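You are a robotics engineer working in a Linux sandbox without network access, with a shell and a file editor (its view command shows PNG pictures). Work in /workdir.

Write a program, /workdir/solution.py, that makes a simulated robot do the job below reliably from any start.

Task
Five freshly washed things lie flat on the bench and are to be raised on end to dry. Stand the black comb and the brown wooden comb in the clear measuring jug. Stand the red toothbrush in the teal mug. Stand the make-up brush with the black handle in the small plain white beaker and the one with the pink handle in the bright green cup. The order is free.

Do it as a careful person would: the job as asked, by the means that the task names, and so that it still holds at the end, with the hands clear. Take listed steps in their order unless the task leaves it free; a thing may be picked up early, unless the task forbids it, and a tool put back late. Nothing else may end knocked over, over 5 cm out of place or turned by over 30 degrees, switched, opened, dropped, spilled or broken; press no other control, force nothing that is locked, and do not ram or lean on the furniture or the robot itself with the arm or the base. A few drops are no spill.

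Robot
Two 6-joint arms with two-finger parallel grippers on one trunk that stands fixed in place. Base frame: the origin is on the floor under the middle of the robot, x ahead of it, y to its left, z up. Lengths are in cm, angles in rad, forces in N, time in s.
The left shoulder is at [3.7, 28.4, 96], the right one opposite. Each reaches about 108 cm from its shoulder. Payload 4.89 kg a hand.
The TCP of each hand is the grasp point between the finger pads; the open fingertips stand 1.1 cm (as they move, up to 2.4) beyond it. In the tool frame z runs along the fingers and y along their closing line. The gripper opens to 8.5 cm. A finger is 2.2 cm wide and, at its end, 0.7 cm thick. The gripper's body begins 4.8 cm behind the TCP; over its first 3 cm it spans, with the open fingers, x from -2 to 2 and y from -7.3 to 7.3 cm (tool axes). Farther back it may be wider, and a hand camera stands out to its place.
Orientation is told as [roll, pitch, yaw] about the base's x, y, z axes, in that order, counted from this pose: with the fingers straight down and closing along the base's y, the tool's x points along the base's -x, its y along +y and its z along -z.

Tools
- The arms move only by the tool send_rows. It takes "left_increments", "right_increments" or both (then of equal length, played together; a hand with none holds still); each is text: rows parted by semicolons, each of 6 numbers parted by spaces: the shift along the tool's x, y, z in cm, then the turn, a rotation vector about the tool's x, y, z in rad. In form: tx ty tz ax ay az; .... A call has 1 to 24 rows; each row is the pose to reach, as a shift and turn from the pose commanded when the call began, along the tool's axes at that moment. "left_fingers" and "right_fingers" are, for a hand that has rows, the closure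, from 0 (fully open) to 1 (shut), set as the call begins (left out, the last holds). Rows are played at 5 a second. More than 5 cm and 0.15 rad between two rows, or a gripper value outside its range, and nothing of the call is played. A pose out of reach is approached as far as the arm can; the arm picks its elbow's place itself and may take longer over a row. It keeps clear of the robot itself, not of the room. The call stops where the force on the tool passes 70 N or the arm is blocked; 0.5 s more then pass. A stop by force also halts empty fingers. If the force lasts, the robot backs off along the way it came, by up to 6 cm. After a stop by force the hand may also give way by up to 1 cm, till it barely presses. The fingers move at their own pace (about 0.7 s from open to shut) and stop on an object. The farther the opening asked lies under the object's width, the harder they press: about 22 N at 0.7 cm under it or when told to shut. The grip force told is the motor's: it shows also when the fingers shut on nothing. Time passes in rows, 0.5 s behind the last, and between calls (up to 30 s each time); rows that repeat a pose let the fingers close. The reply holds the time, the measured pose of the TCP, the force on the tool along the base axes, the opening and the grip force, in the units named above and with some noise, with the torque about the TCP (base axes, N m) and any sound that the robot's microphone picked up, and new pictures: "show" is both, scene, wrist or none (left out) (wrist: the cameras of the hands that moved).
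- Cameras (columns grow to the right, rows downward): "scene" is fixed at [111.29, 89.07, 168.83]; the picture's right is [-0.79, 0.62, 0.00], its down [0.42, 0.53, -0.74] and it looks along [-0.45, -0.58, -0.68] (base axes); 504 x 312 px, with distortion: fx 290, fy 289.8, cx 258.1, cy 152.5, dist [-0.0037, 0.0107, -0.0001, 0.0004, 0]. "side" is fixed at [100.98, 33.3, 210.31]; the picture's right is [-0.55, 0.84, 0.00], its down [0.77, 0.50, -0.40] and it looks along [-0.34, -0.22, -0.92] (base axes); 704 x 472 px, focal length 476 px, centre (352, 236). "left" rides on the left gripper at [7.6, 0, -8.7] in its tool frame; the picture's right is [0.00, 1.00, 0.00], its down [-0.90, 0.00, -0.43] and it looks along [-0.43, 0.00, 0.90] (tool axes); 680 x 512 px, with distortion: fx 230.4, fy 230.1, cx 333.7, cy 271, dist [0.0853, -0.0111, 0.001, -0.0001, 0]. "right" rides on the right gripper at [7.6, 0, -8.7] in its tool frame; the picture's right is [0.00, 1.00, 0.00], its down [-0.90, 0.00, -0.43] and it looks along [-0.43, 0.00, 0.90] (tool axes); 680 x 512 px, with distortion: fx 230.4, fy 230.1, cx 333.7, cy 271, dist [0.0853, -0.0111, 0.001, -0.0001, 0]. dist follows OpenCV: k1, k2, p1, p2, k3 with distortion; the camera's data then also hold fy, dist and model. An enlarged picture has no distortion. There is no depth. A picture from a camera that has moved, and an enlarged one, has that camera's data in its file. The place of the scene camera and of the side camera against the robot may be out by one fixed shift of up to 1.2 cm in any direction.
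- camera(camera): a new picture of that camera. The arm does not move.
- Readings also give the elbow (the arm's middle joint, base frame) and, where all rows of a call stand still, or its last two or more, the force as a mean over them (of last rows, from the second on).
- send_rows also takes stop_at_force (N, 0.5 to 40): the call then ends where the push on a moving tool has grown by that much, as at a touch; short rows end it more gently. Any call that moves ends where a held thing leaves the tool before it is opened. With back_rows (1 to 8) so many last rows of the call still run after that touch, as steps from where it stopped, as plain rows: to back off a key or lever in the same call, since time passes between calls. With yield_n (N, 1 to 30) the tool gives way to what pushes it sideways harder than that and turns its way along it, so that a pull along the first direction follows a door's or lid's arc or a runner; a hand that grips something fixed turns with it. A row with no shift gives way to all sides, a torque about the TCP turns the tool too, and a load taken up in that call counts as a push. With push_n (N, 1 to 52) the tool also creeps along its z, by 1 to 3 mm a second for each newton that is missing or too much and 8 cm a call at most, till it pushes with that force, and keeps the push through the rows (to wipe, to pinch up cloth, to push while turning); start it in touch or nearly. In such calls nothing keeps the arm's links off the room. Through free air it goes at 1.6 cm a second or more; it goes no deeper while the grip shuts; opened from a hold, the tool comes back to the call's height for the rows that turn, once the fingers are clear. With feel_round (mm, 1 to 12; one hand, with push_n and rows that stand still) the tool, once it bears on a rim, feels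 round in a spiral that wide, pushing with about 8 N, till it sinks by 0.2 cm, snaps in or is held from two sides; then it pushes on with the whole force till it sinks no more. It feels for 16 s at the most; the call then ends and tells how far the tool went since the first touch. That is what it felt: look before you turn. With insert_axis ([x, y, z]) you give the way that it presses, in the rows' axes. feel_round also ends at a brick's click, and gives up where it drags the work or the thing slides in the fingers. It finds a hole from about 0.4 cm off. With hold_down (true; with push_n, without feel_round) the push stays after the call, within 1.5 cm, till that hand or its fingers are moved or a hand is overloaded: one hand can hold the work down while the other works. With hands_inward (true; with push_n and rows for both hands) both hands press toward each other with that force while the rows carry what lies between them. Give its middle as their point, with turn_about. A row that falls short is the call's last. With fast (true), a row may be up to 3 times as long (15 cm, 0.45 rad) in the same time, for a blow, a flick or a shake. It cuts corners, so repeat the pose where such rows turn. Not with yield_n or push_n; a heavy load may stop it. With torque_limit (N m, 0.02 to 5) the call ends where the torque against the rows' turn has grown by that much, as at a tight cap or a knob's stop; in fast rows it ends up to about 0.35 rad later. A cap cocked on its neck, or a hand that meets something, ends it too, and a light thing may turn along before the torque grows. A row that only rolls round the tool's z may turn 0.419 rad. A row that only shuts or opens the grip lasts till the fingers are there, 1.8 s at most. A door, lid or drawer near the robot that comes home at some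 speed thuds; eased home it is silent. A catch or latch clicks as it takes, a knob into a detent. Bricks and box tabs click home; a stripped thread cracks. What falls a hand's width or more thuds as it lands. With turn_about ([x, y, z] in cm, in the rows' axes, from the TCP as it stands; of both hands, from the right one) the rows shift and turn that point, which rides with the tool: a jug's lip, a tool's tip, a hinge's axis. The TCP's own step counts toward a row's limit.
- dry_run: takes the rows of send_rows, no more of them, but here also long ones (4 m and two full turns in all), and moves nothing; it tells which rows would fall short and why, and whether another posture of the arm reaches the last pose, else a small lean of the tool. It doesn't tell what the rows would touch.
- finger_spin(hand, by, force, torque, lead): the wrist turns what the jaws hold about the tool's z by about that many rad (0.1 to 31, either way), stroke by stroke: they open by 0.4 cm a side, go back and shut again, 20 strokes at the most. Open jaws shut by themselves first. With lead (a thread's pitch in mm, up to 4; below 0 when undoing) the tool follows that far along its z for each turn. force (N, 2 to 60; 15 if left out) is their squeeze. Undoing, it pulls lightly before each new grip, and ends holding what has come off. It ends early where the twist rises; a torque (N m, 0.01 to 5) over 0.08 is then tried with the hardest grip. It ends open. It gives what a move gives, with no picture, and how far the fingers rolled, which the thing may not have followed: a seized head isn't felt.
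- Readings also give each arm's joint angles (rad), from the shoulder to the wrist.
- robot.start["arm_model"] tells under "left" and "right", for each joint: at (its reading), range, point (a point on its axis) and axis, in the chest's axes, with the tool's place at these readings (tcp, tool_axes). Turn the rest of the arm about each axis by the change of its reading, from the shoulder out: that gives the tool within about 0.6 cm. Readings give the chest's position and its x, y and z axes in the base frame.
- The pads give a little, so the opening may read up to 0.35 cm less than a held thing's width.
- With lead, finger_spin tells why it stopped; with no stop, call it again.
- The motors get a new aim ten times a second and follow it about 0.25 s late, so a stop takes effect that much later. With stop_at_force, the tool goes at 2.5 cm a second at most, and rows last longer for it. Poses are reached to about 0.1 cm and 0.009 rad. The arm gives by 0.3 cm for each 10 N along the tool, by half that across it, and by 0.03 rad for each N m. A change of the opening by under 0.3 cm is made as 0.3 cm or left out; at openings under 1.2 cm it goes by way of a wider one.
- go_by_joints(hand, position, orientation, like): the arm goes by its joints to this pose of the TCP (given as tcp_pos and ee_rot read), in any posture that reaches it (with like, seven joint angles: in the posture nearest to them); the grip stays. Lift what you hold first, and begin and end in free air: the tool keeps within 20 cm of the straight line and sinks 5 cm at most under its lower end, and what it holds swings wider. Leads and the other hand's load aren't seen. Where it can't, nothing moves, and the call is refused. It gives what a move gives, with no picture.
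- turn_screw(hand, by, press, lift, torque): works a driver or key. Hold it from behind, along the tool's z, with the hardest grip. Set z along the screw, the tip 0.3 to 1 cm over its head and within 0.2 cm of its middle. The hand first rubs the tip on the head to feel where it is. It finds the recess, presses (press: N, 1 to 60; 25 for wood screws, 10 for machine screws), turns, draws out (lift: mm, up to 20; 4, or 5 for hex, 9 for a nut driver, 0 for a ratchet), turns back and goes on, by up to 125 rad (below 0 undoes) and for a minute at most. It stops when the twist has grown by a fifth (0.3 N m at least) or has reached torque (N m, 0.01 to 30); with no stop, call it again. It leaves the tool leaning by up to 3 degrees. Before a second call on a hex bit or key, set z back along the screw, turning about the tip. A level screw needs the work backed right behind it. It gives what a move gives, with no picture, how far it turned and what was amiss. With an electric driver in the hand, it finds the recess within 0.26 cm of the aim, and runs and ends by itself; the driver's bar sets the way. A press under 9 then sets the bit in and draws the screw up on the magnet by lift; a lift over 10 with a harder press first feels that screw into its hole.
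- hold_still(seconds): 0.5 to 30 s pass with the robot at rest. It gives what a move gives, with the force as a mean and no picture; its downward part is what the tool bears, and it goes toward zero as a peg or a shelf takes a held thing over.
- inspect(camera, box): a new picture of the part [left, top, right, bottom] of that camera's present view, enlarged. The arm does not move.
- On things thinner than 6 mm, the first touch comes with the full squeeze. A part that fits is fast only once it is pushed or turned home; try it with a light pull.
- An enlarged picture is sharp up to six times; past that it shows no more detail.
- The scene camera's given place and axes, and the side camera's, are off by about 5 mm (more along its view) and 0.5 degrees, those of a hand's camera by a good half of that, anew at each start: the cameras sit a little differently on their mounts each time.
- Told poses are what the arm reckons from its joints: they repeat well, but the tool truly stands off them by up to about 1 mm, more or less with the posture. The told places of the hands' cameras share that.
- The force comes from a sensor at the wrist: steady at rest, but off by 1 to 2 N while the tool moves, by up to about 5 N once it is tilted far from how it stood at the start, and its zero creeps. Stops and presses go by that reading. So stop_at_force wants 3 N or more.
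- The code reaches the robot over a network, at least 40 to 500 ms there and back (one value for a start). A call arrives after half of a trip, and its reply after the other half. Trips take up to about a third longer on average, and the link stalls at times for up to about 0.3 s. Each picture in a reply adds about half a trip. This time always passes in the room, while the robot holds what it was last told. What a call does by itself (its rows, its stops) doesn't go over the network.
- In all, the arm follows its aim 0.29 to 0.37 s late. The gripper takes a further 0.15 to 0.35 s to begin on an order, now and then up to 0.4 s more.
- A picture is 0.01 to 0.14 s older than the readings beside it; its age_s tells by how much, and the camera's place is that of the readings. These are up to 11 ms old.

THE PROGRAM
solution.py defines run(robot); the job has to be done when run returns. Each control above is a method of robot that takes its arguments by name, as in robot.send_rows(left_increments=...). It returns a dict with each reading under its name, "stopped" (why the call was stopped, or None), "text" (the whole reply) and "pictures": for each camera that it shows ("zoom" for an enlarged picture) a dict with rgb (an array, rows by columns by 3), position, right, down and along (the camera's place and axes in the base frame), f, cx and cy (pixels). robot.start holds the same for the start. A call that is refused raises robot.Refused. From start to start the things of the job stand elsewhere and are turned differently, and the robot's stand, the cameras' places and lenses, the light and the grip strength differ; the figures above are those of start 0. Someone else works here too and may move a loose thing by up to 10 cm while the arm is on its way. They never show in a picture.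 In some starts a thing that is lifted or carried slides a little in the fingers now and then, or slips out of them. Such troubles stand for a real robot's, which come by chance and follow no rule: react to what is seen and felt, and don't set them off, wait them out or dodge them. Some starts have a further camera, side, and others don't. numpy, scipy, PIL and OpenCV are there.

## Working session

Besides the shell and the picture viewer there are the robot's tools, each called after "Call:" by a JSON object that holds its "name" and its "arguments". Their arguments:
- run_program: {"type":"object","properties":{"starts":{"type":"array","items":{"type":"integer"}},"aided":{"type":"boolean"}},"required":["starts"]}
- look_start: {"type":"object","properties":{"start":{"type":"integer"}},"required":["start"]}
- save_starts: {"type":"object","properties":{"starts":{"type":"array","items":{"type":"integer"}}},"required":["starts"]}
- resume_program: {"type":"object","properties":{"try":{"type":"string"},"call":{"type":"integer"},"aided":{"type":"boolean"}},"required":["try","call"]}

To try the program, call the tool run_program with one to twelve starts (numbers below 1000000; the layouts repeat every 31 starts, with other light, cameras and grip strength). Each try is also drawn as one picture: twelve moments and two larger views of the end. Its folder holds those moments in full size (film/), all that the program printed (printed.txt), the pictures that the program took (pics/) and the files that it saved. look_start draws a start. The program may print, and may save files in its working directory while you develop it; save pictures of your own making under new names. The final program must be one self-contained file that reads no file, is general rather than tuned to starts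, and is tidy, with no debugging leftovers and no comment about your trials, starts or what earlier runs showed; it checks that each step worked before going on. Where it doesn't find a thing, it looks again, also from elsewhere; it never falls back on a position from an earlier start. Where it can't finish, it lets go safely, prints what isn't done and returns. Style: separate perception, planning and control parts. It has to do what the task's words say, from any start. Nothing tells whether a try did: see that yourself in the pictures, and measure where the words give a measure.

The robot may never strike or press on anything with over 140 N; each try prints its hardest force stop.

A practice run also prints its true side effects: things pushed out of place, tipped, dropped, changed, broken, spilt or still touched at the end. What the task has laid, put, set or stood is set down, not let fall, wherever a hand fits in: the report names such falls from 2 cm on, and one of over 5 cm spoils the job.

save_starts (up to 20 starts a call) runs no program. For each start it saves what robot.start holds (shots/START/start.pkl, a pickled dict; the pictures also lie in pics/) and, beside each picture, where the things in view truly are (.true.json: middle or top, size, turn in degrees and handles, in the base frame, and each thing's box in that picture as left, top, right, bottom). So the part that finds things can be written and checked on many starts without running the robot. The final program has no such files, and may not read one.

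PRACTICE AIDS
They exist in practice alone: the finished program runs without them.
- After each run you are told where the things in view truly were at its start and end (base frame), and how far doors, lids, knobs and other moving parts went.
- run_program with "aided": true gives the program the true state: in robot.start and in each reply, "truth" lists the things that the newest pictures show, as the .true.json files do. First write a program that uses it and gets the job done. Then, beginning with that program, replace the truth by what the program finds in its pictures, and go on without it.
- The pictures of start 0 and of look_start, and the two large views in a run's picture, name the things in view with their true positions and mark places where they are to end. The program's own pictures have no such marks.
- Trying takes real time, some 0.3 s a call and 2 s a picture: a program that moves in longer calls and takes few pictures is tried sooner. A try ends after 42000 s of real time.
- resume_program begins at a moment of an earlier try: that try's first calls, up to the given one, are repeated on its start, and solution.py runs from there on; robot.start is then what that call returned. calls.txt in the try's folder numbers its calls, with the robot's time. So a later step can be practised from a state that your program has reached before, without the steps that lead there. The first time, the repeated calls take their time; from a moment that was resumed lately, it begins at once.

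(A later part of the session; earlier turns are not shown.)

```bash
cd /workdir && cat src/p0_base.py src/p1_models.py
```

```text
"""Stand two combs, a toothbrush and two make-up brushes in their vessels.

Each thing is pinched near its head by a hand that leans over that head, turned
upright, and set down handle first so that it leans on the vessel's rim.

Parts: descriptions, perception (hand cameras only), planning, control, the job.
Lengths are in cm and angles in rad; places are in the base frame.
"""
from dataclasses import dataclass, field, replace
from functools import cache
from itertools import combinations, product

import cv2
import numpy as np
from scipy import ndimage, optimize
from scipy.spatial.transform import Rotation

HANDS = ("left", "right")
UP = np.array([0.0, 0.0, 1.0])
TOOL_DOWN = np.diag([-1.0, 1.0, -1.0])


def unit(v):
    v = np.asarray(v, float)
    return v / np.maximum(np.linalg.norm(v, axis=-1, keepdims=True), 1e-9)


def heading(angle):
    """Level unit vectors at the given compass angles."""
    angle = np.asarray(angle, float)
    return np.stack([np.cos(angle), np.sin(angle), np.zeros_like(angle)], -1)


def turn(vector):
    """Rotation matrices of rotation vectors, of any leading shape."""
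    vector = np.asarray(vector, float)
    return Rotation.from_rotvec(vector.reshape(-1, 3)).as_matrix().reshape(vector.shape + (3,))


def frame(position, axes):
    """4x4 poses from positions and 3x3 matrices whose columns are the axes."""
    shape = np.broadcast_shapes(np.shape(position)[:-1], np.shape(axes)[:-2])
    pose = np.zeros(shape + (4, 4))
    pose[..., :3, :3], pose[..., :3, 3], pose[..., 3, 3] = axes, position, 1.0
    return pose


def transform(pose, points):
    """Points (n, 3) carried by poses (..., 4, 4), as (..., n, 3)."""
    return points @ np.swapaxes(pose[..., :3, :3], -1, -2) + pose[..., None, :3, 3]


def shifted(pose, offset):
    return frame(pose[..., :3, 3] + offset, pose[..., :3, :3])


def combos(*values):
    """Every combination of the given values, one per row."""
    return np.stack(np.meshgrid(*values, indexing="ij"), -1).reshape(-1, len(values))


def tool_pose(reading, hand):
    axes = Rotation.from_euler("xyz", reading[hand + "_ee_rot"]).as_matrix() @ TOOL_DOWN
    return frame(np.array(reading[hand + "_tcp_pos"], float), axes)


# ======================================================================================
# Descriptions: what the vessels, the things and the hand are like
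# ======================================================================================

BENCH_HEIGHTS = np.arange(78.0, 94.0, 0.25)    # the bench top is measured within this range
AREA = np.array([[42.0, -92.0], [118.0, 88.0]])  # the level region that is searched
RELIEF_CELL = 0.5


@dataclass(frozen=True)
class VesselKind:
    """An open cone. Radii are outer ones; a clear vessel has a handle and a spout."""
    name: str
    colour: str
    base: float
    rim: float
    height: float
    wall: float = 0.3
    floor: float = 0.5

    @property
    def clear(self):
        return self.colour == "tint"


JUG = VesselKind("clear measuring jug", "tint", 4.9, 5.95, 14.5, 0.25, 0.4)
MUG = VesselKind("teal mug", "teal", 3.0, 3.6, 10.0)
CUP = VesselKind("bright green cup", "green", 3.3, 4.0, 7.5)
BEAKER = VesselKind("white beaker", "white", 2.7, 3.2, 8.0)
VESSELS = (MUG, CUP, BEAKER, JUG)
JUG_HANDLE = np.array([[5.9, 13.0], [8.8, 13.0], [9.6, 12.4], [9.6, 3.0]])  # (radius, height)


@dataclass(frozen=True)
class ThingKind:
    """A long thing. Its own x runs from the handle's end (the foot) to the head."""
    name: str
    vessel: VesselKind
    outline: tuple      # (x, least y, greatest y) as it lies
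    parts: tuple        # (from x, to x, colour); the first is the handle
    level: float        # height of its axis as it lies
    grips: tuple        # x of the places where it may be pinched
    width: float        # between the pads there
    slope: float = 0.0  # rise of its axis toward the head as it lies
    flat: bool = False  # flat things show either face and need level jaws

    @property
    def length(self):
        return self.outline[-1][0]

    def edges(self, x):
        knots = np.array(self.outline)
        return np.interp(x, knots[:, 0], knots[:, 1]), np.interp(x, knots[:, 0], knots[:, 2])


def comb(name, colour, length, grips):
    half = length / 2
    outline = ((0, -1.4, 0.5), (half - 2, -1.4, -0.05), (half, -1.4, -0.45),
               (half + 0.1, -1.4, 1.4), (length, -1.4, 1.4))
    parts = ((0, half, colour), (half, length, colour))
    return ThingKind(name, JUG, outline, parts, 0.25, grips, 2.8, flat=True)


def make_up_brush(name, colour, vessel):
    radii = ((0, 0.4), (8.4, 0.75), (10.9, 0.8), (13.0, 1.1), (14.3, 0.9), (14.8, 0.3))
    parts = ((0, 8.4, colour), (8.7, 10.6, "metal"), (10.9, 14.8, "hair"))
    return ThingKind(name, vessel, tuple((x, -r, r) for x, r in radii), parts, 0.85, (9.9,), 1.6, 0.055)


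def toothbrush(name, colour, vessel):
    radii = ((0, 0.4), (7, 0.7), (9.9, 0.58), (10, 0.3), (15.1, 0.3), (15.2, 0.55), (18, 0.55))
    parts = ((0, 10, colour), (10, 15.1, colour), (15.6, 18, "white"))
    return ThingKind(name, vessel, tuple((x, -r, r) for x, r in radii), parts, 0.45, (13.0,), 0.6)


THINGS = (
    comb("black comb", "black", 19.0, (16.0, 17.2)),
    comb("brown comb", "brown", 24.0, (17.0, 18.5, 20.0)),
    make_up_brush("black make-up brush", "black", BEAKER),
    make_up_brush("pink make-up brush", "pink", CUP),
    toothbrush("red toothbrush", "red", MUG),
)


def chain(start, end, radius, count):
    """Spheres (x, y, z, radius) along a line; the ends may have a leading shape."""
    share = np.linspace(0, 1, count)[:, None]
    centres = np.asarray(start)[..., None, :] * (1 - share) + np.asarray(end)[..., None, :] * share
    return np.concatenate([centres, np.full(centres.shape[:-1] + (1,), radius)], -1)


@dataclass
class Vessel:
    kind: VesselKind
    centre: np.ndarray      # of its underside
    handle: float = 0.0     # compass angle of the handle
    score: float = 0.0

    def fittings(self):
        """Spheres that fill the handle and the spout."""
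        if not self.kind.clear:
            return np.zeros((0, 4))
        out = heading(self.handle)
        knots = self.centre + JUG_HANDLE[:, :1] * out + JUG_HANDLE[:, 1:] * UP
        spout = self.centre - self.kind.rim * out + (self.kind.height - 1.0) * UP
        return np.vstack([chain(knots[0], knots[1], 1.2, 3), chain(knots[2], knots[3], 1.2, 8),
                          np.r_[spout, 1.3]])

    def hides(self, eye, points):
        """Whether the vessel stands between an eye and the points."""
        kind, hidden = self.kind, np.zeros(points.shape[:-1], bool)
        for share in np.linspace(0, 1, 6):
            part = (self.centre[2] + share * kind.height - eye[2]) / (points[..., 2] - eye[2])
            off = eye[:2] + part[..., None] * (points[..., :2] - eye[:2]) - self.centre[:2]
            radius = kind.base + share * (kind.rim - kind.base) + 0.2
            hidden |= (part < 1) & (off[..., 0] ** 2 + off[..., 1] ** 2 < radius ** 2)
        return hidden


@dataclass
class Thing:
    kind: ThingKind
    pose: np.ndarray        # its own frame, with the origin at the foot
    score: float = 0.0

    def point(self, x):
        return self.pose[:3, 3] + np.multiply.outer(x, self.pose[:3, 0])

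    def spheres(self):
        local = thing_spheres(self.kind)
        return np.c_[transform(self.pose, local[:, :3]), local[:, 3]]


def thing_spheres(kind):
    """Spheres that fill a thing, in its own frame."""
    x = np.linspace(0.4, kind.length - 0.4, int(kind.length))
    low, high = kind.edges(x)
    if kind.flat:
        return np.vstack([np.c_[x, y, 0 * x, 0 * x + 0.35] for y in (low + 0.3, high - 0.3)])
    return np.c_[x, 0 * x, 0 * x, high]


JAW_MAX = 8.5
PAD_HALF_WIDTH = 1.1
PAD_THICKNESS = 0.75
CAMERA_SPHERES = np.array([[8.3, 0, -10.0, 2.4], [6.5, 0, -12.0, 1.6], [4.5, 0, -13.0, 1.6]])


def fingertip(opening):
    """How far the fingertips stand beyond the TCP: they swing forward as the jaws shut."""
    return 1.1 + np.sqrt(5.75 ** 2 - (opening / 2 - 0.55) ** 2) - 4.4


def pad_spheres(opening):
    tip, y = fingertip(opening), (opening + PAD_THICKNESS) / 2
    centres = combos([-0.7, 0, 0.7], [-y, y], tip - np.array([0.4, 1.1, 1.9, 2.7]))
    return np.c_[centres, np.full(len(centres), 0.45)]


def gripper_spheres(opening):
    """Spheres that fill the gripper behind its pads, in the tool frame."""
    tip, half, shut = fingertip(opening), opening / 2, 1 - opening / JAW_MAX
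    knuckle = (6.2 - 0.65 * shut ** 2, -8.8 + 2.4 * shut)
    links = (((half + 0.8, tip - 1.8), (half + 0.9, tip - 3.6), 0.65, 0.3, 3),
             ((half + 1.0, tip - 4.4), (half + 2.5, tip - 5.1), 0.8, 0.6, 2),
             ((half + 2.6, tip - 5.3), knuckle, 0.85, 0.5, 5),
             ((half + 0.8, tip - 4.5), (1.6, -7.5), 0.9, 1.1, 4))
    parts = [chain([x, side * a[0], a[1]], [x, side * b[0], b[1]], radius, count)
             for a, b, radius, spread, count in links
             for side in (-1, 1) for x in (-spread, spread)]
    parts.append(chain([0, -3.2, -8.3], [0, 3.2, -8.3], 2.0, 4))
    parts.append(chain([0, 0, -11.0], [0, 0, -14.0], 3.9, 2))
    return np.vstack(parts)
```

```bash
cd /workdir && cat src/p2_perception.py
```

```text
# ======================================================================================
# Perception
# ======================================================================================

def ramp(value, none, full):
    return np.clip((value - none) / (full - none), 0, 1)


def band(value, a, b, c, d):
    return ramp(value, a, b) * ramp(value, d, c)


def blur(image, sigma):
    return cv2.GaussianBlur(image.astype(np.float32), (0, 0), sigma)


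def lookup(image, u, v):
    """Bilinear samples of an image at pixel coordinates of any shape."""
    pad = -u.size % 512 or 512
    maps = [np.pad(c.ravel().astype(np.float32), (0, pad)).reshape(-1, 512) for c in (u, v)]
    values = cv2.remap(image, *maps, cv2.INTER_LINEAR, borderMode=cv2.BORDER_CONSTANT)
    return values.reshape((-1,) + image.shape[2:])[:u.size].reshape(u.shape + image.shape[2:])


def colour_layers(rgb):
    """How much each pixel is of each colour, judged against the bench's wood beside it."""
    log = np.log(blur(rgb, 0.6) + 10)
    a, b, light = log[..., 0] - log[..., 1], log[..., 1] - log[..., 2], log.mean(2)
    woody = (a > 0.03) & (a < 0.4) & (b > 0.1) & (b < 0.6) & (light > 3.7)
    if woody.sum() < 500:
        woody[:] = True
    for spread in (1.0, 0.1):
        near = woody & (abs(a - np.median(a[woody])) < spread) & (abs(b - np.median(b[woody])) < spread)
        woody = near if near.any() else woody
    a, b = a - np.median(a[woody]), b - np.median(b[woody])
    wood = band(a, -0.10, -0.06, 0.07, 0.11) * band(b, -0.16, -0.10, 0.12, 0.2) * ramp(light, 3.3, 3.7)
    size = wood.shape[::-1]
    sums = [cv2.resize(blur(cv2.resize(layer, None, fx=0.125, fy=0.125, interpolation=cv2.INTER_AREA), 2.5), size)
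            for layer in (light * wood, wood)]
    shade = light - (sums[0] + 0.01 * np.median(light[woody])) / (sums[1] + 0.01)
    slope = np.hypot(*np.gradient(light))
    layers = {
        "wood": wood * ramp(shade, -0.6, -0.35),
        "black": band(a, -0.45, -0.3, 0.02, 0.12) * ramp(b, -0.55, -0.4)
        * np.maximum(ramp(b, -0.08, -0.17) * ramp(shade, -0.1, -0.4), ramp(shade, -0.4, -0.8)),
        "brown": band(a, 0.08, 0.18, 0.55, 0.7) * band(b, -0.22, -0.12, 0.2, 0.35) * ramp(shade, 0.0, -0.25),
        "red": ramp(a, 0.3, 0.65) * band(b, -0.65, -0.5, -0.13, -0.03),
        "pink": band(a, 0.03, 0.15, 0.5, 0.65) * band(b, -0.7, -0.55, -0.33, -0.2) * ramp(shade, -0.4, -0.15),
        "hair": band(a, -0.03, 0.07, 0.4, 0.55) * band(b, -0.45, -0.3, -0.03, 0.08) * ramp(shade, -0.3, -0.6),
        "metal": band(a, -0.15, -0.08, 0.2, 0.3) * band(b, -0.25, -0.15, 0.2, 0.3) * ramp(shade, -0.8, -0.45),
        "white": band(a, -0.3, -0.2, -0.06, -0.01) * band(b, -0.42, -0.32, -0.15, -0.08) * ramp(shade, -1.2, -0.9),
        "green": ramp(a, -0.2, -0.4) * ramp(b, -0.05, 0.1),
        "teal": ramp(a, -0.25, -0.45) * band(b, -0.6, -0.48, -0.1, 0.0),
        "tint": -(light + 2 * b),       # clear plastic darkens and greys what lies behind it
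        "edge": np.minimum(slope / (4 * np.median(slope[woody]) + 1e-4), 1),
        "grain": np.clip(blur(light, 1.2) - blur(light, 5), -0.05, 0.05) * cv2.erode(wood, np.ones((9, 9))),
        "tone": np.dstack([2 * a, 2 * b, shade]),
    }
    return {name: layer.astype(np.float32) for name, layer in layers.items()}


class Camera:
    """The lens and place of one picture; mount is the camera's offset in the tool frame."""

    def __init__(self, picture, tool, mount=np.zeros(3)):
        self.eye = np.asarray(picture["position"], float) + tool[:3, :3] @ mount
        self.axes = np.array([picture["right"], picture["down"], picture["along"]], float)
        self.focal = picture["f"], picture.get("fy", picture["f"])
        self.middle = picture["cx"], picture["cy"]
        self.dist = picture.get("dist", np.zeros(5))

    def pixels(self, points):
        """Pixel coordinates of points; those behind or far beside the lens get (-9, -9)."""
        local = (points - self.eye) @ self.axes.T
        depth = np.maximum(local[..., 2], 1e-3)
        x, y = local[..., 0] / depth, local[..., 1] / depth
        k1, k2, p1, p2, k3 = self.dist
        r = np.minimum(x * x + y * y, 4.0)
        gain = 1 + r * (k1 + r * (k2 + r * k3))
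        u = self.focal[0] * (x * gain + 2 * p1 * x * y + p2 * (r + 2 * x * x)) + self.middle[0]
        v = self.focal[1] * (y * gain + 2 * p2 * x * y + p1 * (r + 2 * y * y)) + self.middle[1]
        return np.where(r < 4, u, -9), np.where(r < 4, v, -9)


class View(Camera):
    """A hand camera's picture, sorted by colour, with the gripper masked out."""

    def __init__(self, reading, hand, mount):
        picture, self.tool = reading["pictures"][hand], tool_pose(reading, hand)
        super().__init__(picture, self.tool, mount)
        self.layers = colour_layers(picture["rgb"])
        self.open = np.zeros(picture["rgb"].shape[:2], np.float32)
        self.open[2:-2, 2:-2] = 1
        opening = float(np.clip(reading[hand + "_grip_width"], 0, JAW_MAX))
        self.mask(np.vstack([pad_spheres(opening), gripper_spheres(opening)]), 0.2)

    def mask(self, spheres, margin):
        """Leave out the pixels that show these spheres, given in the tool frame."""
        ring = heading(np.linspace(0, 2 * np.pi, 12, endpoint=False))
        centres = transform(self.tool, spheres[:, :3])
        sight = unit(centres - self.eye)
        across = unit(np.cross(sight, self.axes[0]))
        spokes = ring[:, :1] * across[:, None] + ring[:, 1:2] * np.cross(sight, across)[:, None]
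        u, v = self.pixels(centres[:, None] + spokes * (1.05 * spheres[:, 3, None, None] + margin))
        for outline in np.stack([u, v], -1):
            outline = outline[outline[:, 0] != -9].round().astype(np.int32)
            if len(outline) > 2:
                cv2.fillConvexPoly(self.open, outline, 0.0)

    def sample(self, layer, points):
        """A layer's values at the points, and whether the picture shows them."""
        u, v = self.pixels(points)
        return lookup(self.layers[layer], u, v), lookup(self.open, u, v) > 0.99

    def detail(self, points):
        """The weight of this view at the points: near and steep views count most."""
        ray = points - self.eye
        distance = np.linalg.norm(ray, axis=-1)
        return (40 / distance) ** 2 * (ray[..., 2] / distance) ** 2

    def onto(self, points, height):
        """Where the sight lines through the points meet a level."""
        ray = points - self.eye
        return self.eye + ray * (height - self.eye[2]) / np.minimum(ray[..., 2:], -1e-3)


def polish(score, start, steps, rounds=5):
    """Climb a score, which takes rows of parameters, on ever finer grids."""
    pattern = combos(*[[0, -1, 1]] * len(start)) * steps
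    best = np.asarray(start, float)
    for level in range(rounds):
        for _ in range(6):
            trials = best + pattern / 2 ** level
            values = score(trials)
            best = trials[np.argmax(values)]
            if np.argmax(values) == 0:
                break
    return best, float(values.max())


def peaks(rows, values, count, apart):
    """Indices of the best rows that lie apart from each other."""
    values, chosen = values.astype(float), []
    while len(chosen) < count and np.isfinite(values).any():
        chosen.append(int(np.argmax(values)))
        values[np.linalg.norm(rows - rows[chosen[-1]], axis=1) < apart] = -np.inf
    return chosen


def level_grid(step, height, low=AREA[0], high=AREA[1]):
    x, y = np.meshgrid(np.arange(low[0], high[0], step), np.arange(low[1], high[1], step), indexing="ij")
    return np.stack([x, y, np.full_like(x, height)], -1)


def camera_mount(readings, hand):
    """The camera's offset from its stated place, from where its pictures show the open pads."""
    tool = tool_pose(readings[-1], hand)
    camera = Camera(readings[-1]["pictures"][hand], tool)
    brightest = np.max([reading["pictures"][hand]["rgb"] for reading in readings], 0)
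    image = np.log(brightest.mean(2) + 20).astype(np.float32)
    x, y, z = PAD_HALF_WIDTH, JAW_MAX / 2, fingertip(JAW_MAX) - 0.2
    edges = [(chain([x, s * (y + 0.15), z], [x, s * (y + 0.55), z], 0, 5), [0, 0, 1]) for s in (-1, 1)]
    edges += [(chain([0.8 * x, s * y, z], [-0.8 * x, s * y, z], 0, 8), [0, -s, 0]) for s in (-1, 1)]
    edges += [(chain([-x, s * y, z - 0.4], [-x, s * y, z - 3.1], 0, 10), [0, -s, 0]) for s in (-1, 1)]
    points = np.vstack([line[:, :3] for line, _ in edges])
    outward = np.vstack([np.tile(normal, (len(line), 1)) for line, normal in edges])

    def contrast(mounts, gap=0.07):
        outer, inner = (lookup(image, *camera.pixels(transform(tool, points + side * outward - mounts[:, None])))
                        for side in (gap, -gap))
        return (outer - inner).mean(1) - 0.1 * (mounts ** 2).sum(1)

    trials = combos(*[np.arange(-0.6, 0.61, 0.15)] * 3)
    return polish(contrast, trials[np.argmax(contrast(trials, 0.15))], [0.08] * 3, 3)[0]


def bench_height(views):
    """The level at which the views agree best on the grain of the wood."""
    def agreement(height):
        points = level_grid(0.5, height)
        grain, seen = map(np.array, zip(*(view.sample("grain", points) for view in views)))
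        grain = grain * seen
        return (grain.sum(0) ** 2 - (grain ** 2).sum(0)).sum() / (grain ** 2 * (seen.sum(0) - 1)).sum()

    coarse = max(BENCH_HEIGHTS[::4], key=agreement)
    return float(max(BENCH_HEIGHTS[abs(BENCH_HEIGHTS - coarse) < 1], key=agreement))


def fused(views, layers, points, vessels=()):
    """The layers' means over the views that show the points, and the views' total weight."""
    totals, weights = {layer: 0.0 for layer in layers}, 0.0
    for view in views:
        u, v = view.pixels(points)
        seen = lookup(view.open, u, v) > 0.99
        for vessel in vessels:
            if not vessel.kind.clear:
                seen &= ~vessel.hides(view.eye, points)
        weight = seen * view.detail(points)
        weights = weights + weight
        for layer in totals:
            totals[layer] = totals[layer] + weight * lookup(view.layers[layer], u, v)
    return {layer: (total / (weights + 1e-3)).astype(np.float32) for layer, total in totals.items()}, weights


def bench_outline(views, height):
    """The convex outline of the wooden top."""
    points = level_grid(0.5, height)
    wood = (fused(views, ["wood"], points)[0]["wood"] > 0.5).astype(np.uint8)
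    labels, _ = ndimage.label(cv2.morphologyEx(wood, cv2.MORPH_OPEN, np.ones((5, 5), np.uint8)))
    labels[labels == 0] = -1
    largest = np.argmax(np.bincount(labels[labels > 0], minlength=1))
    return cv2.convexHull(points[labels == largest][:, :2].astype(np.float32))[:, 0]


def inset(outline, points):
    """How far level points lie inside a convex outline."""
    along = unit(np.roll(outline, -1, 0) - outline)
    inward = np.c_[-along[:, 1], along[:, 0]]
    inward *= np.sign(((outline.mean(0) - outline) * inward).sum(1, keepdims=True))
    return (points[..., :2] @ inward.T - (outline * inward).sum(1)).min(-1)


def relief(views, height, outline):
    """How high whatever stands on the bench rises over each cell of the level grid.

    A place is empty where the views see wood through it; of the rest of a column,
    the top is where the views agree best on its colour.
    """
    ground, rises = level_grid(RELIEF_CELL, height), np.arange(0.5, 26, 0.75)[:, None, None]
    solid, misfit = [], []
    for rise in rises.ravel():
        tones, seen = np.zeros((len(views),) + ground.shape, np.float32), np.zeros((len(views),) + ground.shape[:2], bool)
        wood = np.zeros(ground.shape[:2], np.float32)
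        for i, view in enumerate(views):
            near = abs(ground[0, :, 1] - view.eye[1]) < 48
            u, v = view.pixels(ground[:, near] + rise * UP)
            seen[i][:, near] = lookup(view.open, u, v) > 0.99
            tones[i][:, near] = lookup(view.layers["tone"], u, v)
            wood[:, near] += seen[i][:, near] * lookup(view.layers["wood"], u, v)
        count = seen.sum(0)
        mean = (tones * seen[..., None]).sum(0) / np.maximum(count, 1)[..., None]
        misfit.append(blur((seen * np.minimum(abs(tones - mean).sum(-1), 1)).sum(0) / np.maximum(count - 1, 1), 1))
        solid.append((wood < 1.5) & (wood <= 0.4 * count) & (count > 1))
    grounded = np.cumsum(solid, 0) > 0.7 * np.arange(1, len(rises) + 1)[:, None, None]
    misfit = np.where(rises <= ((solid & grounded) * rises).max(0), misfit, np.inf)
    tops = ((misfit < misfit.min(0) + 0.04) * rises).max(0)
    return ndimage.median_filter(tops, 3) * (inset(outline, ground) > 1)


# ---- Vessels -------------------------------------------------------------------------

def silhouette(view, kind, centres):
    """Points on the outline of vessels as the view casts it on the bench, and outward normals."""
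    lift = view.eye[2] - centres[:, 2:]
    scale = lift / np.maximum(lift - kind.height, 1.0)
    offset = (centres - view.eye) * [1, 1, 0] * (scale - 1)
    radius = kind.rim * scale
    distance = np.linalg.norm(offset, axis=1, keepdims=True) + 1e-6
    tangent = np.arccos(np.clip((kind.base - radius) / distance, -1, 1))
    ones, arc, side = np.ones_like(tangent), np.linspace(-1, 1, 20), np.linspace(0.15, 0.85, 5)
    angle = np.hstack([tangent * arc, np.pi + (np.pi - tangent) * arc[2::3], tangent + 0 * side, 0 * side - tangent])
    share = ones * np.r_[np.ones(20), np.zeros(6), side, side]
    real = (share == 1) | (tangent < 3.1)
    normals = heading(angle + np.arctan2(offset[:, 1:2], offset[:, :1]))
    reach = kind.base + share * (radius - kind.base)
    return centres[:, None] + share[..., None] * offset[:, None] + reach[..., None] * normals, normals, real


def outline_evidence(view, kind, centres, gap):
    """What one view says, point by point, about a vessel at each centre; and which points it shows."""
    points, normals, real = silhouette(view, kind, centres)
    inner, inner_seen = view.sample(kind.colour, points - gap * normals)
    outer, outer_seen = view.sample(kind.colour, points + gap * normals)
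    seen = inner_seen & outer_seen & real
    if not kind.clear:
        return inner - outer * (1 - 0.6 * inner * view.sample("edge", points)[0]), seen
    step = np.clip((inner - outer) / 0.12, -1, 1) * (0.3 + 0.7 * view.sample("metal", points - 2 * gap * normals)[0])
    out = np.tile(heading(np.linspace(0, 2 * np.pi, 18, endpoint=False)), (2, 1))
    radius, height = np.repeat([[kind.base, 0.2], [kind.rim - 0.1, kind.height]], 18, 0).T[..., None]
    circles = centres[:, None] + radius * out + height * UP
    edge, edge_seen = view.sample("edge", circles)
    beside = sum(view.sample("edge", circles + side * (gap + 0.35) * out)[0] for side in (-1, 1)) / 2
    return np.hstack([step, 1.5 * (edge - beside)]), np.hstack([seen, edge_seen])


def vessel_scores(views, kind, centres, gap=0.25):
    """How well a vessel shows at each centre (0 to 1), and the weight of the views that show it."""
    total, weights = np.zeros(len(centres)), np.zeros(len(centres))
    for view in views:
        detail = np.minimum(view.detail(centres), 1.5)
        near = np.flatnonzero(detail > 0.12)
        if len(near):
            evidence, seen = outline_evidence(view, kind, centres[near], gap)
            total[near] += detail[near] * (evidence * seen).mean(1)
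            weights[near] += detail[near] * seen.mean(1)
    return total / (weights + 0.2), weights


def fit_vessel(views, kind, centre):
    def score(rows):
        return vessel_scores(views, kind, np.c_[rows, np.full(len(rows), centre[2])])[0]

    best, value = polish(score, centre[:2], [0.4, 0.4], 4)
    return Vessel(kind, np.r_[best, centre[2]], score=value)


def find_vessel(views, kind, centres):
    """The best fit of a vessel among candidate centres, or None."""
    if kind.clear:
        floor = centres[:, None] + 0.6 * kind.base * heading(np.arange(6))
        centres = centres[fused(views, ["metal"], floor)[0]["metal"].mean(1) > 0.5]
    else:
        centres = centres[fused(views, [kind.colour], centres + UP * kind.height / 2)[0][kind.colour] > 0.35]
    if not len(centres):
        return None
    values = vessel_scores(views, kind, centres, 0.6)[0]
    fits = [fit_vessel(views, kind, centres[i]) for i in peaks(centres, values, 4, 2.5)]
    return max(fits, key=lambda vessel: vessel.score)


def handle_angle(views, jug):
    """The compass angle at which the views show the edges of a jug's handle and, opposite, its spout."""
    (inner, top), _, (outer, _), (_, bottom) = JUG_HANDLE
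    rim, height = jug.kind.rim, jug.kind.height
    lines = [([inner + 0.5, 1.1, top], [outer, 1.1, top], [0, 0.7, 0], 8),
             ([outer + 0.4, 0.8, top], [outer + 0.4, 0, top], [0.7, 0, 0], 2),
             ([outer, 1.0, top - 2], [outer, 0.9, bottom + 1], [0, 0.7, 0], 6),
             ([-rim - 1.0, 0.3, height], [-rim - 0.3, 1.9, height], [-0.6, 0.3, 0], 4)]
    points = np.vstack([chain(a, b, 0, count)[:, :3] * [1, side, 1] for a, b, _, count in lines for side in (1, -1)])
    aside = np.vstack([np.tile(off, (count, 1)) * [1, side, 1] for _, _, off, count in lines for side in (1, -1)])
    marks = np.array([[0.0, -np.interp(z, [0, height], [jug.kind.base, rim]), z] for z in np.linspace(4, 13, 12)])
    points = np.vstack([points, marks])
    aside = np.vstack([aside, np.resize([[3.2, 1.1, 0], [-3.2, 1.1, 0]], marks.shape)])
    angles = np.radians(np.arange(0, 360, 2))
    poses = frame(jug.centre, turn(angles[:, None] * UP))
    on, off = transform(poses, points), transform(poses, points + aside)
    total, weights = 0.0, 1e-3
    for view in views:
        edge, seen = view.sample("edge", on)
        weight = seen * np.minimum(view.detail(on), 1.5)
        plain = 0.2 + 0.8 * view.sample("metal", off)[0]
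        total = total + (weight * plain * (edge - view.sample("edge", off)[0])).sum(1)
        weights = weights + weight.sum(1)
    jug.hs = ndimage.gaussian_filter1d(total / weights, 1, mode="wrap")
    return float(angles[np.argmax(jug.hs)])


# ---- Things --------------------------------------------------------------------------

@cache
def pattern_of(kind, step=0.3):
    """Points of a thing's own frame, by colour, with weights: for its parts, and against its surround."""
    grid = combos(np.arange(-0.9, kind.length + 0.95, step), np.arange(-2.4, 2.45, step), [0.0])
    x, y = grid[:, 0], grid[:, 1]
    low, high = kind.edges(x)
    outside = np.maximum(np.maximum(low - y, y - high), np.maximum(-x, x - kind.length))
    pattern = []
    for start, end, colour in kind.parts:
        body = (outside < -0.05) & (x >= start) & (x < end)
        ring = (outside > 0.15) & (outside < 0.8) & (np.clip(x, 0, kind.length - 0.01) >= start) \
            & (np.clip(x, 0, kind.length - 0.01) < end) & (colour != "metal")
        weights = np.r_[np.full(body.sum(), 1 / body.sum()), np.full(ring.sum(), -1 / max(ring.sum(), 1))]
        pattern.append((colour, np.vstack([grid[body], grid[ring]]), weights))
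    return pattern


def lying_poses(kind, rows, face):
    """Poses from rows of (x, y, z of the middle, compass angle, slope); face is 1 or -1."""
    along = heading(rows[:, 3]) * np.cos(rows[:, 4:]) + UP * np.sin(rows[:, 4:])
    across = face * heading(rows[:, 3] + np.pi / 2)
    return frame(rows[:, :3] - along * kind.length / 2, np.stack([along, across, np.cross(along, across)], -1))


def joint_score(parts):
    """One score from those of a thing's parts: every part has to fit."""
    return np.exp(np.log(np.maximum(parts, 0) + 0.05).mean(0)) - 0.05


def thing_scores(views, kind, poses, vessels=()):
    """How well a thing shows at each pose (0 to 1), and the share of it that is in view."""
    parts, shown = [], []
    for colour, points, weights in pattern_of(kind):
        values, seen = fused(views, [colour], transform(poses, points), vessels)
        parts.append(values[colour] @ weights)
        shown.append((seen > 0) @ np.maximum(weights, 0))
    return joint_score(parts), np.min(shown, 0)


def find_lying(views, kind, height, vessels, low=AREA[0], high=AREA[1]):
    """The best fit of a thing that lies on the given level, or None."""
    cell, level = 0.25, height + kind.level
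    grid = level_grid(cell, level, low, high)
    pattern = pattern_of(kind, 0.6)
    maps = fused(views, {colour for colour, _, _ in pattern}, grid, vessels)[0]
    key = blur(maps[kind.parts[0][2]], 1)
    slim = (key > 0.25) & (key > blur(key, 6) + 0.08)
    seeds = grid[::2, ::2][slim[::2, ::2]]
    if not len(seeds):
        return None
    seeds = seeds[np.argsort(-key[::2, ::2][slim[::2, ::2]])[:900]]
    maps = {colour: blur(layer, 0.8) for colour, layer in maps.items()}
    pivot = np.array([kind.parts[0][1] / 2, np.mean(kind.edges(kind.parts[0][1] / 2)), 0])
    rows, faces, values = [], [], []
    for face, angle in product((1, -1) if kind.flat else (1,), np.radians(np.arange(0, 360, 4))):
        pose = lying_poses(kind, np.array([[0, 0, 0, angle, 0]]), face)[0]
        middles = seeds - transform(pose, pivot[None])
        parts = []
        for colour, points, weights in pattern:
            cells = (middles[:, None, :2] + transform(pose, points)[:, :2] - low) / cell
            parts.append(lookup(maps[colour], cells[..., 1], cells[..., 0]) @ weights)
        value = joint_score(parts)
        rows.append(np.r_[middles[np.argmax(value)], angle, kind.slope])
        faces.append(face)
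        values.append(value.max())
    rows = np.array(rows)
    apart = np.c_[rows[:, :2], 8 * heading(rows[:, 3]), 5 * np.array(faces)]
    fits = [fit_lying(views, kind, rows[i], faces[i], vessels) for i in peaks(apart, np.array(values), 3, 3.0)]
    return max(fits, key=lambda thing: thing.score)


def fit_lying(views, kind, row, face, vessels):
    views = [view for view in views if view.detail(row[:3]) > 0.15] or views
    vessels = [vessel for vessel in vessels if np.linalg.norm(vessel.centre - row[:3]) < 30]

    def poses(trials):
        rows = np.tile(row, (len(trials), 1))
        rows[:, [0, 1, 3]] = trials
        return lying_poses(kind, rows, face)

    best, value = polish(lambda trials: thing_scores(views, kind, poses(trials), vessels)[0],
                         row[[0, 1, 3]], [0.3, 0.3, 0.03], 3)
    return Thing(kind, poses(best[None])[0], value)
```

```bash
cd /workdir && cat solution.py && cat tp.py dev.py ed.py mont.py t3.py && ls runs shots | head -80
```

```text
import numpy as np, pickle
from scipy.spatial.transform import Rotation as Rot
R0=np.diag([-1.,1,-1])
def pose(r,h): return np.array(r[h+'_tcp_pos']), Rot.from_euler('xyz',r[h+'_ee_rot']).as_matrix()@R0
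def run(robot):
    log=[robot.start]
    cur={h:pose(robot.start,h) for h in ('left','right')}
    def go(show=None,fingers=None,**tg):
        n=1
        for h,(p,e) in tg.items():
            R=Rot.from_euler('xyz',e).as_matrix()@R0
            n=max(n,int(np.linalg.norm(np.array(p)-cur[h][0])/4)+1,int(Rot.from_matrix(cur[h][1].T@R).magnitude()/0.12)+1)
        kw={}
        for h,(p,e) in tg.items():
            R=Rot.from_euler('xyz',e).as_matrix()@R0
            d=cur[h][1].T@(np.array(p)-cur[h][0]); w=Rot.from_matrix(cur[h][1].T@R).as_rotvec()
            kw[h+'_increments']=';'.join(' '.join('%.4f'%v for v in np.r_[d,w]*min(1,k/n)) for k in range(1,n+4))
            cur[h]=(np.array(p,float),R)
            if fingers is not None: kw[h+'_fingers']=fingers
        if show: kw['show']=show
        r=robot.send_rows(**kw); log.append(r); [print('off',h,tg[h]) for h in tg if np.linalg.norm(pose(r,h)[0]-cur[h][0])>.3]; return r
    Y=lambda yaw,pitch: (Rot.from_euler('y',pitch)*Rot.from_euler('z',yaw)).as_euler('xyz')
    go('wrist',left=([68,10,120],[0,0,0]),right=([68,-62,120],[0,0,0]))
    go('wrist',left=([68,36,120],[0,0,0]),right=([68,-36,120],[0,0,0]))
    go('wrist',left=([68,62,120],[0,0,0]),right=([68,-10,120],[0,0,0]))
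    go('wrist',left=([89,52,116],Y(-1.57,-.35)),right=([86,-11,116],Y(1.57,-.4)))
    go('wrist',left=([87,15,116],Y(-1.57,-.4)),right=([89,-48,116],Y(1.57,-.35)))
    pickle.dump(log,open('log.pkl','wb'))
import time,sys
for f in('p0_base','p1_models','p2_perception'): exec(open(f'src/{f}.py').read())
import pickle,glob
from dev import truth_of,surveys,mont
OLD=surveys()
def layout_truth(s):
    import json
    th={}
    for k in range(s%31,40,31):
        for f in glob.glob(f'shots/{k}/pics/*.true.json'): truth_of(json.load(open(f))['things'],th)
    if s%31 in OLD: th.update(OLD[s%31][1])
    return th
VN={'jug':JUG,'mug':MUG,'cup':CUP,'beaker':BEAKER}
TN=dict(zip(['black comb','brown comb','black brush','pink brush','toothbrush'],THINGS))
def load(d):
    log=pickle.load(open(d+'/log.pkl','rb'))
    m={h:camera_mount(log,h) for h in HANDS}
    return [View(r,h,m[h]) for r in log[1:] for h in HANDS],layout_truth(int(d.split('start')[1])),log
if __name__=='__main__':
  for d in sorted(glob.glob('runs/00[45]*'))[::-1][:int(sys.argv[1])]:
    t=time.time();views,th,log=load(d);T=[time.time()-t];t=time.time()
    z=bench_height(views);ol=bench_outline(views,z);T.append(time.time()-t);t=time.time()
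    g=level_grid(.8,z).reshape(-1,3);g=g[inset(ol,g)>1]
    vs=[];s=''
    for n,k in VN.items():
        v=find_vessel(views,k,g);vs.append(v);s+=f' {n} {v.score:.2f} {(v.centre[:2]-th[n]["xy"]).round(1)}'
        if n=='jug': s+=' h%.0f'%np.degrees((handle_angle(views,v)-th[n]['yaw']+np.pi)%(2*np.pi)-np.pi)
    T.append(time.time()-t);t=time.time()
    print(d[5:],z,ol[:,0].min(),s);s=''
    for n,k in TN.items():
        o=find_lying(views,k,z,vs);a=o.pose[:3,0]
        s+=f' {o.score:.2f} {(o.point(k.length/2)[:2]-th[n]["xy"]).round(1)} {np.degrees((np.arctan2(a[1],a[0])-th[n]["yaw"]+np.pi)%(2*np.pi)-np.pi):.0f}|'
    T.append(time.time()-t);print('    ',s,np.round(T,1))
import pickle,glob,numpy as np,cv2,json
from mont import mont
def truth_of(things,th=None):
    th={} if th is None else th
    for t in things:
        n=t['name']
        if 'top' in t:
            n={'bench jug':'jug','rinse beaker':'beaker','tooth mug':'mug','soda cup':'cup'}.get(n)
            if n: th[n]=dict(xy=np.array(t['top'][:2]),yaw=np.radians(t['yaw']))
        elif n in('comb','toothbrush','make-up brush') and 'size' in t:
            yaw=np.radians(t['yaw'])
            if n=='comb': n='brown comb' if t['size'][0]>22 else 'black comb'; yaw+=np.pi
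            if n=='make-up brush': n='black brush' if t['yaw']==-86 else 'pink brush'
            th[n]=dict(xy=np.array(t['centre'][:2]),yaw=yaw)
    return th
def surveys():
    out={}
    for d in sorted(glob.glob('/workdir/runs/004_start*')):
        log=pickle.load(open(d+'/log.pkl','rb')); th={}
        for r in log: truth_of(r['truth'],th)
        out[int(d.split('start')[1])]=(log,th)
    return out
def proj(p,P):
    d=P-p['position']; z=d@p['along']; x=d@p['right']/z; y=d@p['down']/z
    if 'dist' in p:
        k1,k2,p1,p2,k3=p['dist']; r=x*x+y*y; g=1+k1*r+k2*r*r
        x,y=x*g+2*p1*x*y+p2*(r+2*x*x),y*g+p1*(r+2*y*y)+2*p2*x*y
    return np.stack([p['f']*x+p['cx'],p.get('fy',p['f'])*y+p['cy']],-1)
class Ed:
    def __init__(s,p): s.p=f'/workdir/src/{p}.py'; s.s=open(s.p).read()
    def rep(s,a,b):
        assert s.s.count(a)==1,(s.s.count(a),a); s.s=s.s.replace(a,b); return s
    def between(s,a,b,new):
        i=s.s.index(a); j=s.s.index(b,i) if b else len(s.s); s.s=s.s[:i]+new+s.s[j:]; return s
    def __enter__(s): return s
    def __exit__(s,t,*a):
        if t is None: open(s.p,'w').write(s.s)
import sys
from PIL import Image
def mont(files,out,cols=2,scale=1.0):
    ims=[Image.open(f).convert('RGB') if isinstance(f,str) else Image.fromarray(f) for f in files]
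    w=max(i.width for i in ims);h=max(i.height for i in ims)
    rows=(len(ims)+cols-1)//cols
    im=Image.new('RGB',(w*cols,h*rows))
    for k,i in enumerate(ims): im.paste(i,(w*(k%cols),h*(k//cols)))
    if scale!=1: im=im.resize((int(im.width*scale),int(im.height*scale)),Image.LANCZOS)
    im.save(out)
if __name__=='__main__': mont(sys.argv[4:],sys.argv[1],int(sys.argv[2]),float(sys.argv[3]))
exec(open('tp.py').read().split("if __name__")[0])
for d in sorted(glob.glob('runs/00[45]*')):
    views,th,log=load(d);z=bench_height(views);ol=bench_outline(views,86)
    g=level_grid(.8,86).reshape(-1,3);g=g[inset(ol,g)>1];s=f'{d[5:]} {z}';vs=[]
    for n,k in VN.items():
        v=find_vessel(views,k,g);f=find_vessel(views,k,g[np.linalg.norm(g[:,:2]-th[n]['xy'],axis=1)>7]);vs.append(v)
        s+=f' {n} {v.score:.2f}/{f.score if f else 0:.2f} e{np.linalg.norm(v.centre[:2]-th[n]["xy"]):.1f}'
        if n=='jug':
            h=handle_angle(views,v);far=np.cos(np.radians(np.arange(0,360,2))-th[n]['yaw'])<.9
            s+=' h%.0f %.2f/%.2f'%(np.degrees((h-th[n]['yaw']+np.pi)%(2*np.pi)-np.pi),v.hs.max(),v.hs[far].max())
    print(s);s='    '
    for n,k in []:
        o=find_lying(views,k,86,vs);a=o.pose[:3,0]
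        s+=f' {o.score:.2f} e{np.linalg.norm(o.point(k.length/2)[:2]-th[n]["xy"]):.1f} {np.degrees((np.arctan2(a[1],a[0])-th[n]["yaw"]+np.pi)%(2*np.pi)-np.pi):.0f}'
        if '005' in d and ('pink' in n or 'tooth' in n):
            r=np.r_[o.point(k.length/2),np.arctan2(a[1],a[0]),0]
            b,_=polish(lambda R:thing_scores(views,k,lying_poses(k,R,1),vs)[0],r,[.1,.1,.2,.01,.02],2);s+=f' z{b[2]:.2f} sl{b[4]:.3f}'
        s+=' |'

runs:
003_start0
004_start1
004_start10
004_start13
004_start20
004_start25
004_start26
004_start29
004_start7
005_start32
005_start38
005_start41
005_start44
005_start57
005_start61

shots:
0
1
10
11
12
13
14
15
16
17
18
19
2
20
21
22
23
24
25
26
27
28
29
3
30
31
32
33
34
35
36
37
38
39
4
5
6
7
8
9
```

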